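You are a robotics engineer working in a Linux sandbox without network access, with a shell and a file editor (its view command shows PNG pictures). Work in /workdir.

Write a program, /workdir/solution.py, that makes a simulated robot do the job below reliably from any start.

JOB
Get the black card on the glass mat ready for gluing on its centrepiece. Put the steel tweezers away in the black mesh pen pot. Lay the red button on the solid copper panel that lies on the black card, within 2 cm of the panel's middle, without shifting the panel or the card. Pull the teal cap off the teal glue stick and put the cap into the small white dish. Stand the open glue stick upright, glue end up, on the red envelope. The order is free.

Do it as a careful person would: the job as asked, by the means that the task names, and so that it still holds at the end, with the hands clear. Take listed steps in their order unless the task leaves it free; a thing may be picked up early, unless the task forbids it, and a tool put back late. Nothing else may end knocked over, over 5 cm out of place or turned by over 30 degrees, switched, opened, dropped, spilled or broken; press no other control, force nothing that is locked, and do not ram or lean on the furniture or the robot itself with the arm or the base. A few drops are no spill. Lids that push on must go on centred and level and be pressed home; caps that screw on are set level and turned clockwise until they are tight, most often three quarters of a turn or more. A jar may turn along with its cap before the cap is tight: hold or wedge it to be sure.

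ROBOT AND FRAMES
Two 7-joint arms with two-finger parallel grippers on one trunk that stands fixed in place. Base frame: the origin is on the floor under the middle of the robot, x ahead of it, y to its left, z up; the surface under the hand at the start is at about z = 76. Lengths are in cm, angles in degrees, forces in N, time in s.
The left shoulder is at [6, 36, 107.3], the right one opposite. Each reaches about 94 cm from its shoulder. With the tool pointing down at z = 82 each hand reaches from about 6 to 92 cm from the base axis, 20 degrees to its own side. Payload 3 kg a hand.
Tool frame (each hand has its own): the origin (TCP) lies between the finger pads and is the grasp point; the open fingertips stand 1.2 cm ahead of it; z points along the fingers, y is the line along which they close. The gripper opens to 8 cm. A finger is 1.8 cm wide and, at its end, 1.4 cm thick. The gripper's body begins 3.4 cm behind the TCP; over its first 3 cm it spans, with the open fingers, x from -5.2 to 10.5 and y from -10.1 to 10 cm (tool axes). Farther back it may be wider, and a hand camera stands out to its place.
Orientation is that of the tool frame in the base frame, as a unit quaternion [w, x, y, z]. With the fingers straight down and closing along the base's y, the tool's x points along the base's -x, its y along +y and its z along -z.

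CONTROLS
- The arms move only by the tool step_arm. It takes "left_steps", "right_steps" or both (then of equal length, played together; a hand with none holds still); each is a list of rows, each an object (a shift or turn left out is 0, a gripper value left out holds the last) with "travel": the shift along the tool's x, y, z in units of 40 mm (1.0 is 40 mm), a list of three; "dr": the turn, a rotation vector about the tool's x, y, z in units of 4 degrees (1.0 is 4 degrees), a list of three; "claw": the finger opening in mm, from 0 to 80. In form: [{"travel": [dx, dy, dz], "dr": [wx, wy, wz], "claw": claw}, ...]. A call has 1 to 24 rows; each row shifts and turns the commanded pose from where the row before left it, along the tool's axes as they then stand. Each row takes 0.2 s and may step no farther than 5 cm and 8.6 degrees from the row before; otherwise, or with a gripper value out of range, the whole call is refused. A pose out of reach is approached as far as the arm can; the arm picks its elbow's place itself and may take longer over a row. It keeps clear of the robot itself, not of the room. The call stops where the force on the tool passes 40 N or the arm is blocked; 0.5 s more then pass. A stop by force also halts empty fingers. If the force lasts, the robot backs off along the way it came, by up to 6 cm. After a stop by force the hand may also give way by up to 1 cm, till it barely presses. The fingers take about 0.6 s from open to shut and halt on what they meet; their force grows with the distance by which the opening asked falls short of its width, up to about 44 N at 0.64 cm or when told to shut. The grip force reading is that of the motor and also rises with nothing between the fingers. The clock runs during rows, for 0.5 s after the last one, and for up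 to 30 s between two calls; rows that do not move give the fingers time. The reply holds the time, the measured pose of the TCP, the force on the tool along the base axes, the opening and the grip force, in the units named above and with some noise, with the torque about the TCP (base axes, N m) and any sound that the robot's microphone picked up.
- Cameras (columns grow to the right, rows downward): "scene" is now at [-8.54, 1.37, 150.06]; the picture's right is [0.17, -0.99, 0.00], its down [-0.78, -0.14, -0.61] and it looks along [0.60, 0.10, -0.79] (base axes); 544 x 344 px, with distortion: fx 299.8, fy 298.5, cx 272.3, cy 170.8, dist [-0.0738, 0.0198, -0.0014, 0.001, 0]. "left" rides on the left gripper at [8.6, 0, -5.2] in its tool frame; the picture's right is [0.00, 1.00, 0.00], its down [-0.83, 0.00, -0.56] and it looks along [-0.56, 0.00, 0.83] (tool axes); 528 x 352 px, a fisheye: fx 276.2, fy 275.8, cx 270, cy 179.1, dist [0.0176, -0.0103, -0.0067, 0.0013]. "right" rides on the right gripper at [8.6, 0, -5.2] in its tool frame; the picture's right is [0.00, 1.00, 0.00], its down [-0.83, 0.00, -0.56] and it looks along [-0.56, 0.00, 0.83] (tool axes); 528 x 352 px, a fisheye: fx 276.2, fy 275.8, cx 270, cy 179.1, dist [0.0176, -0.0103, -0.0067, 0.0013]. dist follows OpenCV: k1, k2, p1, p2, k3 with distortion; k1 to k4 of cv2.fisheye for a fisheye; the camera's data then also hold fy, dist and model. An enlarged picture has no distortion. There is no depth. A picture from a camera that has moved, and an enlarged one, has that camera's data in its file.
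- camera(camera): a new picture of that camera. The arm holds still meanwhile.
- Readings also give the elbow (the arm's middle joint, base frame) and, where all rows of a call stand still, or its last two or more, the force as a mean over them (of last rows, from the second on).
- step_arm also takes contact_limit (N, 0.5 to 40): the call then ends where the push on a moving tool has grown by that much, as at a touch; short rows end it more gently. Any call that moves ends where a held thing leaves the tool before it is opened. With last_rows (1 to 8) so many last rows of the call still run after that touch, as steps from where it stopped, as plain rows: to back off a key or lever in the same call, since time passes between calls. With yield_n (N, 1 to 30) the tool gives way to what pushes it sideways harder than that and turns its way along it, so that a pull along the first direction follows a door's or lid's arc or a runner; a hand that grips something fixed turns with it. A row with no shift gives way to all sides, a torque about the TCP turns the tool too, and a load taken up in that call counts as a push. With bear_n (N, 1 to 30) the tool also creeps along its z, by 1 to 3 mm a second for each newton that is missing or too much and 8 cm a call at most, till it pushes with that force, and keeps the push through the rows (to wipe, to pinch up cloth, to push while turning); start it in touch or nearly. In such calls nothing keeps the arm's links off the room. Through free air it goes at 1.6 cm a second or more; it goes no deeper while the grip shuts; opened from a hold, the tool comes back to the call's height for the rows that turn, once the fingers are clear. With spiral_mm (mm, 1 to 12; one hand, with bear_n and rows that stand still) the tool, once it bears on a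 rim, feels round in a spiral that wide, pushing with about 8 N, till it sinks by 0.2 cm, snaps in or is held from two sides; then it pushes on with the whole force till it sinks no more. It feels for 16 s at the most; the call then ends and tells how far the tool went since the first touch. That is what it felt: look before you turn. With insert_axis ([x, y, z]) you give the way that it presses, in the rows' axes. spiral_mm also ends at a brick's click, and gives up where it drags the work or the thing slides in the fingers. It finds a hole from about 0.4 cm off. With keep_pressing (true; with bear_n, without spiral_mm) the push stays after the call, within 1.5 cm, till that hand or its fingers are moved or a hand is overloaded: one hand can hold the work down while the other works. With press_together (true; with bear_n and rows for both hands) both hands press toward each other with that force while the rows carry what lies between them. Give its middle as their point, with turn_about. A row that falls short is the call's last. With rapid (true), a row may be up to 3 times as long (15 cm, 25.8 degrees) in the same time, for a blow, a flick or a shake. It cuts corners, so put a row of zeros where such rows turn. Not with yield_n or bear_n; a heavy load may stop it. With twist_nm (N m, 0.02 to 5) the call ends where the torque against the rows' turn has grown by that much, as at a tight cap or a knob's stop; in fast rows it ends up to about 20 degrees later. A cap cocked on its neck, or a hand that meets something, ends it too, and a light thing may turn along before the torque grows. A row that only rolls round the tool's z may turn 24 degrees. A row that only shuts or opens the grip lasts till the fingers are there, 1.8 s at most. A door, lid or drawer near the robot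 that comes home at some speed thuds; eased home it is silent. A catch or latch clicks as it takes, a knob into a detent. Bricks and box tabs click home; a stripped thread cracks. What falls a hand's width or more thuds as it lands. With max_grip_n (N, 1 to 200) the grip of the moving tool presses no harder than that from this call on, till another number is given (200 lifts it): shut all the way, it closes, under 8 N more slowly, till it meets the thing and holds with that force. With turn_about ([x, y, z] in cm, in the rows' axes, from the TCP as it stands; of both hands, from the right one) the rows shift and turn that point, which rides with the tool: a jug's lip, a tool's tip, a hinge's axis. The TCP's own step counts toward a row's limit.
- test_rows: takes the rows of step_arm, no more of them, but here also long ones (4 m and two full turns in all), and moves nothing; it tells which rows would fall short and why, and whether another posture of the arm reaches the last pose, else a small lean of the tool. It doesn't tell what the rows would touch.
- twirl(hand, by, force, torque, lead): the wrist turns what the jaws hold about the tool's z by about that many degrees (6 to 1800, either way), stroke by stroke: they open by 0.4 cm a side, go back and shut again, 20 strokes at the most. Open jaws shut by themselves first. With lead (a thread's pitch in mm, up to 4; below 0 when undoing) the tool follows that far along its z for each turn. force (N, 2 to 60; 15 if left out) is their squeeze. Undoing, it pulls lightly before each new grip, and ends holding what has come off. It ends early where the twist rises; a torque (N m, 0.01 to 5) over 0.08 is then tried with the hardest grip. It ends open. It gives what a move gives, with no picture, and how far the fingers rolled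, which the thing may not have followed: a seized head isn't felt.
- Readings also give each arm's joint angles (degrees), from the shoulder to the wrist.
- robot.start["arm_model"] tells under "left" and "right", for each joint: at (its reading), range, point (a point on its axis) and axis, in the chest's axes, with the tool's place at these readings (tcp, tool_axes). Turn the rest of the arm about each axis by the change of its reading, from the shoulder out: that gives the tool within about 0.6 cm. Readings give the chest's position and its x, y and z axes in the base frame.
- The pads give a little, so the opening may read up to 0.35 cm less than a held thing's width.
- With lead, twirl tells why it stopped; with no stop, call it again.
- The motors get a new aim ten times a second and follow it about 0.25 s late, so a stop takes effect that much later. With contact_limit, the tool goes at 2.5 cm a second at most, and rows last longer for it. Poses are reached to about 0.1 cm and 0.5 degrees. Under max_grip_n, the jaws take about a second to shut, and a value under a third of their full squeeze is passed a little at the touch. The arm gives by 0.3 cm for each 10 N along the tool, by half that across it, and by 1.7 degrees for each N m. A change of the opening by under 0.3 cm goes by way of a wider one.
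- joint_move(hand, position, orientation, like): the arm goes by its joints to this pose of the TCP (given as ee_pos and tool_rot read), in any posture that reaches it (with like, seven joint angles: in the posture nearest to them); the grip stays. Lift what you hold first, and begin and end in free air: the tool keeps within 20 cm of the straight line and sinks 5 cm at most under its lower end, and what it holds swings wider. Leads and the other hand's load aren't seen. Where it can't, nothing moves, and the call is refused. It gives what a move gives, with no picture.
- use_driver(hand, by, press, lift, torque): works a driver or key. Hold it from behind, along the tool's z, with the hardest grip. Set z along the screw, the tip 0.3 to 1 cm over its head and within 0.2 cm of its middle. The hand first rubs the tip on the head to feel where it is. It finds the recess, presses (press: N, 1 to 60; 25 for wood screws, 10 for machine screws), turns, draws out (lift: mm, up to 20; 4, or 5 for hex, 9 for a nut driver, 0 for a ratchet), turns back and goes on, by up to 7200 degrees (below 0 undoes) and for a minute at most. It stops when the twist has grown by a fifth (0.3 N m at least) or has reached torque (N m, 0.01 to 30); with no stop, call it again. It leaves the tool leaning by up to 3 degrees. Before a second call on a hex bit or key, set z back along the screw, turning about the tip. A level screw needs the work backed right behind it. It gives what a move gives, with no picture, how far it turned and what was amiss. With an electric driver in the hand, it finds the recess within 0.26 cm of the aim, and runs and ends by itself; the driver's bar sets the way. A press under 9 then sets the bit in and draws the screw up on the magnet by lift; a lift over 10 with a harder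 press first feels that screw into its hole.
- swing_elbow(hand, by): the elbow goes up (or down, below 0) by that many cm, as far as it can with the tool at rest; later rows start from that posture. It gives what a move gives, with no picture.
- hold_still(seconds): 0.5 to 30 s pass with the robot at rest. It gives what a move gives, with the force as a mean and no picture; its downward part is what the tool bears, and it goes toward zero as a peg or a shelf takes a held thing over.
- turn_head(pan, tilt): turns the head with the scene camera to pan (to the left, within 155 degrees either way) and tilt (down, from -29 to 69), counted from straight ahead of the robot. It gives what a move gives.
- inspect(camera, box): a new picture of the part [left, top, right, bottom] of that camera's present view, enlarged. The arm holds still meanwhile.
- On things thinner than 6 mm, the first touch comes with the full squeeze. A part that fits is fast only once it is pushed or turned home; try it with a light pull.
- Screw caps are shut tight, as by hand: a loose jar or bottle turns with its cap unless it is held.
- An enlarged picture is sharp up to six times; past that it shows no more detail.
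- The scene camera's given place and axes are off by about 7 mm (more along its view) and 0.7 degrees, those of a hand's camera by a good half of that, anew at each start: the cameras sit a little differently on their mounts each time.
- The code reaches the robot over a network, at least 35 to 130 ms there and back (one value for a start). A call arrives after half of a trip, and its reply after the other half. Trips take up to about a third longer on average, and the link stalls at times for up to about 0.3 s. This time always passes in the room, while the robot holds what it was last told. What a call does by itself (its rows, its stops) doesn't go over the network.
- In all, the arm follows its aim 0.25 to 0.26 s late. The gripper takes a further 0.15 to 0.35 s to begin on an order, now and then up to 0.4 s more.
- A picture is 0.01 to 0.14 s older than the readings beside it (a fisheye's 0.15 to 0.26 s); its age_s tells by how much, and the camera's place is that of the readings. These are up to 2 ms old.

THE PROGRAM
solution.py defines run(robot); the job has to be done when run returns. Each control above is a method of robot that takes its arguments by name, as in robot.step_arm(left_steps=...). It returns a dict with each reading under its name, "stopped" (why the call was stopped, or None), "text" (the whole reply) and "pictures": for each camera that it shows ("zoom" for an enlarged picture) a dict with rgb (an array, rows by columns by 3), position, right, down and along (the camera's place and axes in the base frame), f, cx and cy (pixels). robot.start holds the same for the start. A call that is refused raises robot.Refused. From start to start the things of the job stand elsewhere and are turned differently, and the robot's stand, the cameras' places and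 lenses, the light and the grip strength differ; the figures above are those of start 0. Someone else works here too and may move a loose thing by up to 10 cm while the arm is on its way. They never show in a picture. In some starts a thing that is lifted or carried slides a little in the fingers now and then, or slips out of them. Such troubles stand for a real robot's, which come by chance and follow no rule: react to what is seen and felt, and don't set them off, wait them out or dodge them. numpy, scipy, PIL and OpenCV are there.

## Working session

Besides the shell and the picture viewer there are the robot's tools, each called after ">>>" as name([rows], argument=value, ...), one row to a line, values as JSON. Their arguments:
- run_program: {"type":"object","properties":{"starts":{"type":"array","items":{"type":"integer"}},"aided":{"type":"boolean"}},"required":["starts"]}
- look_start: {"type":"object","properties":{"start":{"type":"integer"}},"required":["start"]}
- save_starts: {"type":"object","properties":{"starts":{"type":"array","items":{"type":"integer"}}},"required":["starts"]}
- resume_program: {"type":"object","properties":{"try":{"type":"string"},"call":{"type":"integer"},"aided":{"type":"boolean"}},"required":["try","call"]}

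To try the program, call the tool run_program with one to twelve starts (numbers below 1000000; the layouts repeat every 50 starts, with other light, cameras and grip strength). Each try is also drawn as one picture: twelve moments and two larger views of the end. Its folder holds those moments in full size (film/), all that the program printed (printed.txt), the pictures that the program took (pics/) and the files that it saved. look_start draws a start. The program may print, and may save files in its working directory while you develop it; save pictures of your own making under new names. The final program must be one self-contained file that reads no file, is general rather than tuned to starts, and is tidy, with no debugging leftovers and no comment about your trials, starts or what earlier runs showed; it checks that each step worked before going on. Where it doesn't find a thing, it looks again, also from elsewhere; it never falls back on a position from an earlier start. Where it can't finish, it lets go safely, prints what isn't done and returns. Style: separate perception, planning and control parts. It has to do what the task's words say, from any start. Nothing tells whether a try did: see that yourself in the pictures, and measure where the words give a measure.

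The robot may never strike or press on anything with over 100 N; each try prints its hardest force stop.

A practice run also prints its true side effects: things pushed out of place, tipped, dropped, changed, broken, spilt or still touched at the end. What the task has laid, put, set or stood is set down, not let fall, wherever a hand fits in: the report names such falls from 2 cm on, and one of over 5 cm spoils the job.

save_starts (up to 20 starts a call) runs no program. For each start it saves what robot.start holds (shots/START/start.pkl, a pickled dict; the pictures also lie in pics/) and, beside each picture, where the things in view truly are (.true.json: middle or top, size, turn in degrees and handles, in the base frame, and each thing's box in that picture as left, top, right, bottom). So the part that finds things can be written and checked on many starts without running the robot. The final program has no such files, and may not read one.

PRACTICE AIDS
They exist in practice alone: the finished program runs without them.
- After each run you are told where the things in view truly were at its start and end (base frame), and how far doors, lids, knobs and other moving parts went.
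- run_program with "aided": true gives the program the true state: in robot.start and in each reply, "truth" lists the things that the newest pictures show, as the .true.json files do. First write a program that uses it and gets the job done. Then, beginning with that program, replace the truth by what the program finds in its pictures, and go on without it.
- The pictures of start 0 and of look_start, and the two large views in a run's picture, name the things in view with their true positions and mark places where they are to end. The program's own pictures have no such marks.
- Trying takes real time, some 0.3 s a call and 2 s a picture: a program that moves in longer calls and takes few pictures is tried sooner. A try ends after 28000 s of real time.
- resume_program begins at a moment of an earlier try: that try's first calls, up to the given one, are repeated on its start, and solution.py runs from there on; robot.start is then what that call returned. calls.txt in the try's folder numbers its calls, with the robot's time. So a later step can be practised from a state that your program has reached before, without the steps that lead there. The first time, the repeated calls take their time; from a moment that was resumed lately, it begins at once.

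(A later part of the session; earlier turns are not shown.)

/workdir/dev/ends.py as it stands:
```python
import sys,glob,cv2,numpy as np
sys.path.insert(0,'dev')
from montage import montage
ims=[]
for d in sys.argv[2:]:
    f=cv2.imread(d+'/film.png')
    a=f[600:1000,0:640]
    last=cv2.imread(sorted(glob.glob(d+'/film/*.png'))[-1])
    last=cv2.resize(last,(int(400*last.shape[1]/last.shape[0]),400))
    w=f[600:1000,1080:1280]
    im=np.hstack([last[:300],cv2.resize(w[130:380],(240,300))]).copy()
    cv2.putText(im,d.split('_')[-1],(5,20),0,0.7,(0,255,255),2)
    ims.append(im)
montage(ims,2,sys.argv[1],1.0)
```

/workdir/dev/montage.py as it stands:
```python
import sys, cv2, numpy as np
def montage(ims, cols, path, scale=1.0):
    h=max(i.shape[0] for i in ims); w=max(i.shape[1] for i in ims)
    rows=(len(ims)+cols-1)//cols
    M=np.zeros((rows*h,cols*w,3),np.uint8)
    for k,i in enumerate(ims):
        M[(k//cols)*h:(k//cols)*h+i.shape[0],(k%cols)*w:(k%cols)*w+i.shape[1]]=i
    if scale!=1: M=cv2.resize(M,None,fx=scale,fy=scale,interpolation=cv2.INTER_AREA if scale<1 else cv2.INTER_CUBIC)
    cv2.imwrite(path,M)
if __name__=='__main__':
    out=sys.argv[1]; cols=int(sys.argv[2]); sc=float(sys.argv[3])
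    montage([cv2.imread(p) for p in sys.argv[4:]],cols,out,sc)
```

```bash
cd /workdir; python3 dev/ends.py /tmp/ends.png runs/071_*; ls runs/071_start45/pics runs/071_start45/film; cat runs/071_start45/calls.txt | tr '\n' ';' | cut -c1-3500
```

```text
runs/071_start45/film:
00_0s.png
01_24s.png
02_54s.png
03_80s.png
04_120s.png
05_151s.png
06_187s.png
07_242s.png
08_316s.png
09_396s.png
10_516s.png
11_622s.png

runs/071_start45/pics:
000_left.json
000_left.png
000_right.json
000_right.png
000_scene.json
000_scene.png
006_left.json
006_left.png
009_left.json
009_left.png
013_left.json
013_left.png
018_right.json
018_right.png
021_right.json
021_right.png
023_right.json
023_right.png
027_right.json
027_right.png
031_left.json
031_left.png
035_left.json
035_left.png
037_left.json
037_left.png
041_left.json
041_left.png
045_left.json
045_left.png
049_right.json
049_right.png
053_right.json
053_right.png
055_right.json
055_right.png
059_right.json
059_right.png
066_left.json
066_left.png
068_left.json
068_left.png
076_left.json
076_left.png
078_left.json
078_left.png
086_left.json
086_left.png
099_right.json
099_right.png
101_right.json
101_right.png
117_left.json
117_left.png
119_left.json
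119_left.png
123_left.json
123_left.png
128_right.json
128_right.png
131_right.json
131_right.png
133_right.json
133_right.png
136_right.json
136_right.png
140_left.json
140_left.png
143_left.json
143_left.png
145_left.json
145_left.png
149_left.json
149_left.png
152_left.json
152_left.png
156_right.json
156_right.png
159_right.json
159_right.png
161_right.json
161_right.png
165_right.json
165_right.png
171_right.json
171_right.png
176_left.json
176_left.png
179_left.json
179_left.png
182_left.json
182_left.png
188_right.json
188_right.png
190_right.json
190_right.png
192_right.json
192_right.png
195_right.json
195_right.png
199_left.json
199_left.png
202_left.json
202_left.png
204_left.json
204_left.png
207_left.json
207_left.png
211_left.json
211_left.png
214_right.json
214_right.png
217_right.json
217_right.png
219_right.json
219_right.png
223_right.json
223_right.png
226_right.json
226_right.png
229_right.json
229_right.png
237_right.json
237_right.png
238_left.json
238_left.png
247_left.json
247_left.png
249_left.json
249_left.png
255_left.json
255_left.png
259_right.json
259_right.png
261_right.json
261_right.png
266_right.json
266_right.png
272_left.json
272_left.png
274_left.json
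274_left.png
277_left.json
277_left.png
282_right.json
282_right.png
285_right.json
285_right.png
287_right.json
287_right.png
290_right.json
290_right.png
293_left.json
293_left.png
296_left.json
296_left.png
298_left.json
298_left.png
302_left.json
302_left.png
305_left.json
305_left.png
308_right.json
308_right.png
311_right.json
311_right.png
313_right.json
313_right.png
316_right.json
316_right.png
1 4.0 s step_arm;2 5.8 s step_arm;3 7.7 s joint_move;4 8.9 s joint_move;5 9.3 s camera;6 10.9 s joint_move;7 11.3 s camera;8 14.2 s joint_move;9 17.2 s joint_move;10 17.6 s camera;11 21.6 s joint_move;12 23.6 s joint_move;13 26.3 s joint_move;14 26.7 s camera;15 29.4 s joint_move;16 29.8 s camera;17 31.3 s joint_move;18 31.8 s camera;19 34.7 s joint_move;20 37.7 s joint_move;21 38.1 s camera;22 48.7 s joint_move;23 50.7 s joint_move;24 51.1 s camera;25 52.8 s joint_move;26 54.5 s joint_move;27 54.9 s camera;28 57.6 s joint_move;29 58.0 s camera;30 61.9 s joint_move;31 65.8 s joint_move;32 66.2 s camera;33 67.9 s joint_move;34 69.6 s joint_move;35 70.0 s camera;36 73.7 s joint_move;37 75.8 s joint_move;38 76.2 s camera;39 78.0 s joint_move;40 79.7 s joint_move;41 80.1 s camera;42 82.8 s joint_move;43 83.2 s camera;44 87.0 s joint_move;45 90.8 s joint_move;46 91.2 s camera;47 105.5 s step_arm;48 107.9 s joint_move;49 110.3 s joint_move;50 112.5 s joint_move;51 112.8 s camera;52 117.8 s step_arm;53 118.2 s camera;54 120.2 s step_arm;55 122.8 s step_arm;56 126.2 s step_arm;57 127.4 s step_arm;58 130.5 s step_arm;59 130.9 s camera;60 132.3 s step_arm;61 132.7 s camera;62 134.5 s step_arm;63 137.4 s step_arm;64 138.2 s step_arm;65 139.4 s step_arm;66 141.8 s step_arm;67 142.2 s camera;68 146.6 s step_arm;69 147.5 s joint_move;70 149.1 s joint_move;71 150.8 s joint_move;72 152.1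 s joint_move;73 153.5 s joint_move;74 154.7 s joint_move;75 156.8 s joint_move;76 158.8 s joint_move;77 159.9 s joint_move;78 160.3 s camera;79 165.5 s step_arm;80 165.9 s camera;81 167.9 s step_arm;82 170.0 s step_arm;83 174.0 s step_arm;84 175.2 s step_arm;85 177.6 s step_arm;86 178.7 s joint_move;87 180.9 s joint_move;88 182.4 s joint_move;89 183.9 s joint_move;90 185.4 s joint_move;91 187.1 s step_arm;92 189.7 s joint_move;93 190.1 s camera;94 191.9 s joint_move;95 192.3 s camera;96 196.0 s joint_move;97 198.9 s joint_move;98 199.3 s camera;99 203.3 s joint_move;100 205.2 s step_arm;101 207.2 s joint_move;102 209.3 s joint_move;103 209.7 s camera;104 211.7 s joint_move;105 212.1 s camera;106 213.6 s joint_move;107 214.0 s camera;108 217.0 s joint_move;109 219.9 s joint_move;110 220.3 s camera;111 228.3 s joint_move;112 230.3 s joint_move;113 230.7 s camera;114 232.6 s joint_move;115 234.3 s joint_move;116 234.7 s camera;117 237.4 s joint_move;118 237.8 s camera;119 241.7 s joint_move;120 245.6 s joint_move;121 246.0 s camera;122 247.8 s joint_move;123 249.7 s joint_move;124 250.1 s camera;125 253.8 s joint_move;126 255.9 s joint_move;127 256.3 s camera;128 258.0 s joint_move;129 259.7 s joint_move;130 260.1 s camera;131 262.8 s joint_move;132 263.2 s camera;133 267.0 s joint_move;134 270.8 s joint_move;135 271.2 s camera;136 297.8 s step_arm;137 300.9 s joint_move;138 303.7 s joint_move;139 304.8 s joint_move;140 305.2 s camera;141 306.3 s joint_move;142 308.3 s joint_move;143 310.5 s joint_move;144 313.0 s joint_move;145 313.4 s camera;146 315.9 s joint_move;147 316.3 s camera;148 319.2 s joint_move;149 322.1 s joint_move;150 322.6 s camera;151 326.5 s joint_move;152 327.9 s step_arm;153 330.5 s joint_move;154 333.2 s joint_move;155 333.6 s camera;156 336.3 s joint_move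;157 336.7 s camera;158 338.3 s joint_move;159 338.7 s camera;160 341.7 s joint_move;161 344.6 s joint_move;162 345.0 s camera;163 353.8 s joint_move;164 355.8 s joint_move;165 356.2 s camera;166 357.9 s joint_move;167 359.6 s joint_move;168 360.0 s camera;169 362.9 s joint_move;170 363.3 s camera;1
```

View /tmp/ends.png

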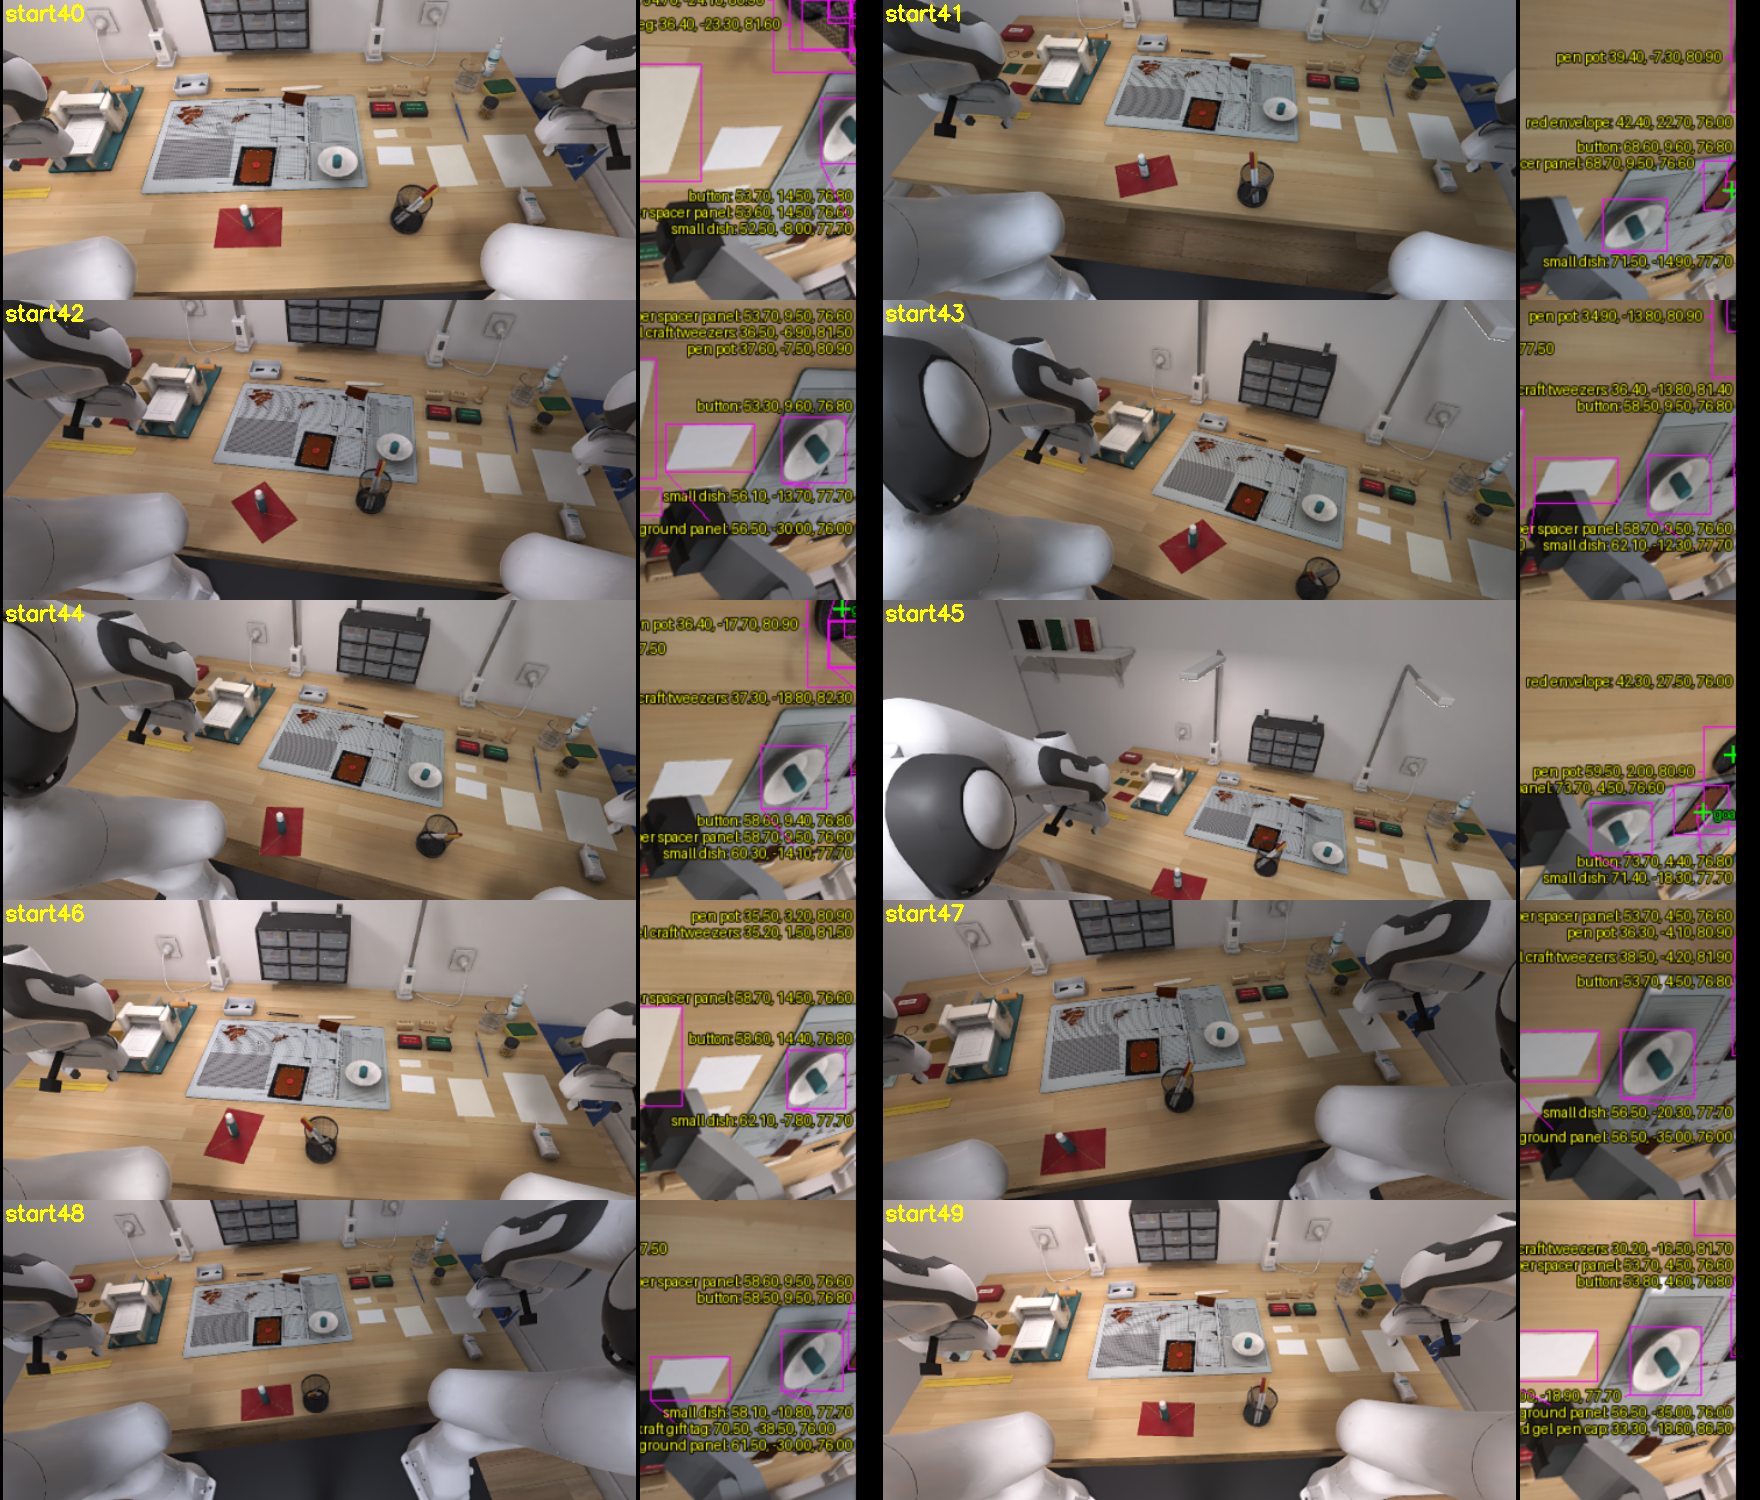

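View /workdir/runs/071_start45/film.png

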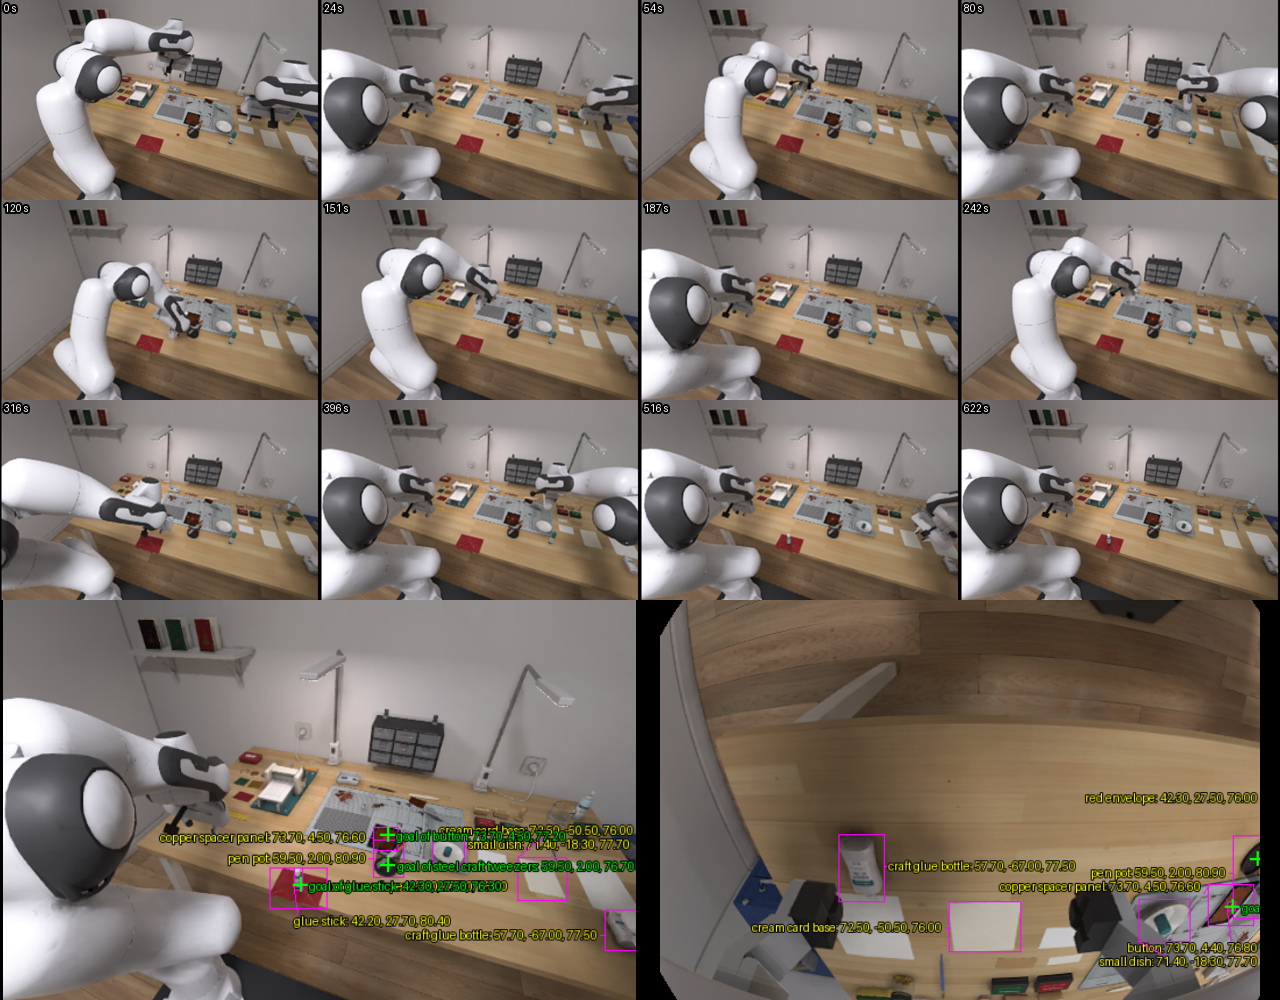

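```bash
cd /workdir && ls src; wc -l src/*; cat src/a_common.py; grep -n "def lookouts" -A32 src/c*.py
```

```text
a_common.py
b1_views.py
b2_search.py
b3_shapes.py
b4_calibration.py
b5_eyes.py
c2_grips.py
c_planning.py
d_control.py
e_job.py
   211 src/a_common.py
   152 src/b1_views.py
   143 src/b2_search.py
   126 src/b3_shapes.py
    82 src/b4_calibration.py
   262 src/b5_eyes.py
   300 src/c2_grips.py
   325 src/c_planning.py
   128 src/d_control.py
   441 src/e_job.py
  2170 total
"""Gets a card ready for gluing: button on the copper panel, tweezers in the pen pot,
glue stick opened and stood on the envelope, its cap in the dish.

The parts, in order: the things and their measures, perception (pictures to poses),
planning (poses to collision-free motions), control (motions to robot calls), and the job.
Lengths are in cm, angles in degrees, forces in N; a pose is a 4 x 4 matrix in the base frame.
"""
import copy
import itertools
import time
from dataclasses import dataclass, field, replace
from functools import cached_property, partial

import cv2
import numpy as np
from scipy.optimize import least_squares
from scipy.spatial.transform import Rotation

# ======================================================================================
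# The things and their measures
# ======================================================================================

DESK = 76.0
MAT = DESK + 0.5
DESK_EDGE = 46.2                        # from the mat's middle to the desk's near edge
WORK_AREA = (12.0, 104.0, -46.0, 54.0)  # x from, x to, y from, y to

BUTTON_RADIUS, BUTTON_HEIGHT = 1.06, 0.38
TWEEZERS_LENGTH, TWEEZERS_HEIGHT = 12.0, 0.55
STICK_RADIUS, STICK_SHOULDER, STICK_LENGTH, GLUE_RADIUS = 1.22, 6.4, 8.7, 0.92
CAP_RADIUS, CAP_LENGTH = 1.25, 3.3
CAPPED_LENGTH = STICK_SHOULDER + CAP_LENGTH
POT_RADIUS, POT_FOOT_RADIUS, POT_HEIGHT, POT_FLOOR = 4.0, 3.65, 9.8, 0.35
PEN_RADIUS, PEN_LENGTH = 0.5, 14.1
DISH_RADIUS, DISH_FLOOR_RADIUS, DISH_HEIGHT, DISH_FLOOR = 5.5, 3.3, 2.4, 0.8
PANEL_SIZE, ENVELOPE_SIZE, MAT_SIZE = (11.7, 7.8), (16.2, 11.4), (61.0, 38.0)
ROLLING = {'stick', 'cap'}

X, Y, Z = np.eye(3)


@dataclass
class Thing:
    """Where a thing is.

    The origin is the middle of its underside, except for the tweezers and the cap (their
    middle). The tweezers' x points to the handle, the stick's z to its glue end and the
    cap's z to its closed end.
    """
    name: str
    pose: np.ndarray
    capped: bool = False                      # of the stick
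    on_edge: bool = False                     # of the tweezers: on the edges of their legs; their z still points up
    pens: list = field(default_factory=list)  # of the pot: (foot, top) of each pen
    evidence: float = 0.0                     # of the lying cap or stick: that its ends have been told apart

    @property
    def at(self):
        return self.pose[:3, 3]

    @property
    def upright(self):
        return abs(self.pose[2, 2]) > 0.8

    @property
    def lying(self):
        """Whether it is a long thing on its side."""
        return self.upright if self.name == 'tweezers' else not self.upright

    @property
    def mouth_up(self):
        return self.name == 'cap' and self.pose[2, 2] < -0.8

    def balls(self):
        """Its bulk as rows of x, y, z, radius in its own frame."""
        if self.name == 'button':
            return np.array([[0.8 * np.cos(a), 0.8 * np.sin(a), 0.2, 0.25] for a in np.arange(8) * np.pi / 4])
        if self.name == 'tweezers':
            return np.array([[x, 0, 0, np.interp(x, [-6, -2, 1, 6], [0.1, 0.6, 0.65, 0.4])]
                             for x in np.linspace(-5.9, 5.6, 13)])
        if self.name == 'cap':
            return np.array([[0, 0, z, CAP_RADIUS] for z in (-0.6, 0.6)])
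        length = CAPPED_LENGTH if self.capped else STICK_LENGTH
        return np.array([[0, 0, z, CAP_RADIUS] for z in np.linspace(1.1, length - 1.1, 7)])


class Setback(Exception):
    """A step did not work; the job goes on from what is then seen and felt."""


class LostSight(Setback):
    """A thing is no longer where it was believed to be."""


class Slip(LostSight):
    """A thing has left the fingers; thing is where it was held last."""

    def __init__(self, thing):
        super().__init__(f'the {thing.name} slipped out of the fingers')
        self.thing = thing


def unit(v):
    return np.asarray(v, float) / np.linalg.norm(v, axis=-1, keepdims=True)


def heading(angle):
    a = np.radians(angle)
    return np.stack([np.cos(a), np.sin(a), np.zeros_like(a)], -1)


def shift(offset):
    pose = np.eye(4)
    pose[:3, 3] = offset
    return pose


def turn(axis, angle):
    pose = np.eye(4)
    pose[:3, :3] = Rotation.from_rotvec(axis * angle, degrees=True).as_matrix()
    return pose


def as_pose(numbers):
    """Three shifts and a rotation vector as a pose; stacks give stacks."""
    numbers = np.asarray(numbers, float)
    poses = np.broadcast_to(np.eye(4), numbers.shape[:-1] + (4, 4)).copy()
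    poses[..., :3, :3] = Rotation.from_rotvec(numbers[..., 3:], degrees=True).as_matrix()
    poses[..., :3, 3] = numbers[..., :3]
    return poses


def frame(origin, z, x):
    """The pose with this origin and z axis, and its x axis as near to x as can be."""
    z = unit(z)
    x = unit(x - z * np.dot(x, z))
    pose = shift(origin)
    pose[:3, :3] = np.stack([x, np.cross(z, x), z], 1)
    return pose


def backed(pose, distance):
    return pose @ shift(-distance * Z)


def lifted(pose, height):
    return shift(height * Z) @ pose


def inverse(pose):
    return np.linalg.inv(pose)


def carry(poses, points):
    """Points (k, 3) of a frame, for one pose or a stack of them, in the base frame."""
    return points @ np.swapaxes(poses[..., :3, :3], -1, -2) + poses[..., None, :3, 3]


def apart(a, b):
    """Distance and angle between two poses."""
    angle = np.degrees(Rotation.from_matrix(a[:3, :3].T @ b[:3, :3]).magnitude())
    return np.linalg.norm(a[:3, 3] - b[:3, 3]), angle


def level_distance(a, b):
    return np.linalg.norm(np.asarray(a)[..., :2] - np.asarray(b)[..., :2], axis=-1)


def between(a, b, shares):
    """Poses along the straight way from pose a to pose b."""
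    shares = np.asarray(shares, float)[:, None]
    swing = Rotation.from_matrix(a[:3, :3].T @ b[:3, :3]).as_rotvec()
    poses = np.tile(np.eye(4), (len(shares), 1, 1))
    poses[:, :3, :3] = a[:3, :3] @ Rotation.from_rotvec(swing * shares).as_matrix()
    poses[:, :3, 3] = a[:3, 3] + (b[:3, 3] - a[:3, 3]) * shares
    return poses


def distance_to_rod(points, a, b):
    along = np.clip((points - a) @ (b - a) / ((b - a) @ (b - a)), 0, 1)
    return np.linalg.norm(points - a - along[..., None] * (b - a), axis=-1)


def box_points(low, high, spacing):
    """Points all over the faces of a box."""
    ticks = [np.linspace(a, b, max(2, int(np.ceil((b - a) / spacing)) + 1)) for a, b in zip(low, high)]
    points = np.array(list(itertools.product(*ticks)))
    return points[(np.isclose(points, low) | np.isclose(points, high)).any(1)]


# The hand in its tool frame, as boxes (low corner, high corner).
FINGERTIP = 1.2
HAND_BOXES = [
    ((-2.1, -10.3, -6.5), (2.1, 10.3, -3.5)),    # body, front
    ((-2.9, -10.3, -12.5), (2.9, 10.3, -6.5)),   # body, back
    ((-2.4, -8.8, -15.3), (2.4, 8.8, -12.5)),    # wrist grip
    ((-5.2, -1.8, -8.4), (-3.0, 1.8, -4.6)),     # block
    ((7.4, -1.3, -8.4), (10.5, 1.3, -5.3)),      # camera
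    ((2.9, -0.6, -9.8), (7.4, 0.6, -7.8)),       # its bracket
]


def finger_boxes(gap):
    boxes = []
    for side in (-1, 1):
        for inner, outer, back, front in ((0.0, 1.4, -1.0, FINGERTIP), (0.8, 2.7, -3.5, -1.0)):
            y0, y1 = sorted((side * (gap / 2 + inner), side * (gap / 2 + outer)))
            boxes.append(((-0.9, y0, back), (0.9, y1, front)))
    return boxes


src/c2_grips.py:15:def lookouts(sign, kind):
src/c2_grips.py-16-    """Tool poses from which the hand on that side sees the desk: as usual, from elsewhere, or its far end."""
src/c2_grips.py-17-    middle, aside, end = 7 + 15 * sign, 7 + 21 * sign, 4 + 52 * sign
src/c2_grips.py-18-    places = {'usual': [(71, middle, 0), (53, middle, 0), (36, middle, 0), (46, middle, 180)],
src/c2_grips.py-19-              'elsewhere': [(41, aside, -90 * sign), (72, aside, -90 * sign), (58, middle, 180),
src/c2_grips.py-20-                            (72, aside, 90 * sign), (41, aside, 90 * sign)],
src/c2_grips.py-21-              'ends': [(36, end, 0), (54, end, 0), (70, end - 8 * sign, 0), (40, end + 12 * sign, 180)]}[kind]
src/c2_grips.py-22-    height = TRAVEL_HEIGHT - 2 * (kind == 'elsewhere')
src/c2_grips.py-23-    return [shift((x, y, height)) @ turn(Z, yaw) @ POINTING_DOWN for x, y, yaw in places]
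src/c2_grips.py-24-
src/c2_grips.py-25-
src/c2_grips.py-26-def side_grip(pitch, height):
src/c2_grips.py-27-    """A grip on the stick in its own frame, from -x, with the camera toward the glue end."""
src/c2_grips.py-28-    return frame(height * Z, np.cos(np.radians(pitch)) * X - np.sin(np.radians(pitch)) * Z, Z)
src/c2_grips.py-29-
src/c2_grips.py-30-
src/c2_grips.py-31-def flat_grip(spot, yaw, lean, roll=0.0):
src/c2_grips.py-32-    """Fingertips on a surface at spot. With lean > 0 the hand leans over toward its camera."""
src/c2_grips.py-33-    pose = turn(Z, yaw) @ POINTING_DOWN @ turn(Y, -lean) @ turn(X, roll)
src/c2_grips.py-34-    toe = np.array([np.clip(lean / 30, -0.62, 0.62), 0, FINGERTIP])
src/c2_grips.py-35-    lowest_corner = np.array([0.9 * np.sign(lean), 0, FINGERTIP])
src/c2_grips.py-36-    pose[:3, 3] = spot - pose[:3, :3] @ toe
src/c2_grips.py-37-    pose[2, 3] = spot[2] - pose[2, :3] @ lowest_corner
src/c2_grips.py-38-    return pose
src/c2_grips.py-39-
src/c2_grips.py-40-
src/c2_grips.py-41-def from_above(grip, cost):
src/c2_grips.py-42-    return Reach([backed(grip, 14.0), backed(grip, 3.5), grip], cost)
src/c2_grips.py-43-
src/c2_grips.py-44-
src/c2_grips.py-45-def bearing(direction):
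src/c2_grips.py-46-    return np.degrees(np.arctan2(direction[1], direction[0]))
src/c2_grips.py-47-
```

```bash
cd /workdir && cat dev/montage.py; cat dev/py; python3 - <<'E'
import cv2, numpy as np
n=['009_left','018_right','021_right','023_right','037_left','049_right','053_right','099_right','101_right','171_right']
im=[]
for k in n[:9]:
    a=cv2.imread(f'runs/071_start45/pics/{k}.png'); cv2.putText(a,k,(5,20),0,0.7,(0,255,255),2); im.append(a)
cv2.imwrite('/tmp/m.png',np.vstack([np.hstack(im[i:i+3]) for i in (0,3,6)]))
E
```

```text
import sys, cv2, numpy as np
def montage(ims, cols, path, scale=1.0):
    h=max(i.shape[0] for i in ims); w=max(i.shape[1] for i in ims)
    rows=(len(ims)+cols-1)//cols
    M=np.zeros((rows*h,cols*w,3),np.uint8)
    for k,i in enumerate(ims):
        M[(k//cols)*h:(k//cols)*h+i.shape[0],(k%cols)*w:(k%cols)*w+i.shape[1]]=i
    if scale!=1: M=cv2.resize(M,None,fx=scale,fy=scale,interpolation=cv2.INTER_AREA if scale<1 else cv2.INTER_CUBIC)
    cv2.imwrite(path,M)
if __name__=='__main__':
    out=sys.argv[1]; cols=int(sys.argv[2]); sc=float(sys.argv[3])
    montage([cv2.imread(p) for p in sys.argv[4:]],cols,out,sc)
#!/bin/bash
cd /workdir; OMP_NUM_THREADS=1 PYTHONPATH=dev:$PYTHONPATH exec python3 "$@"
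```

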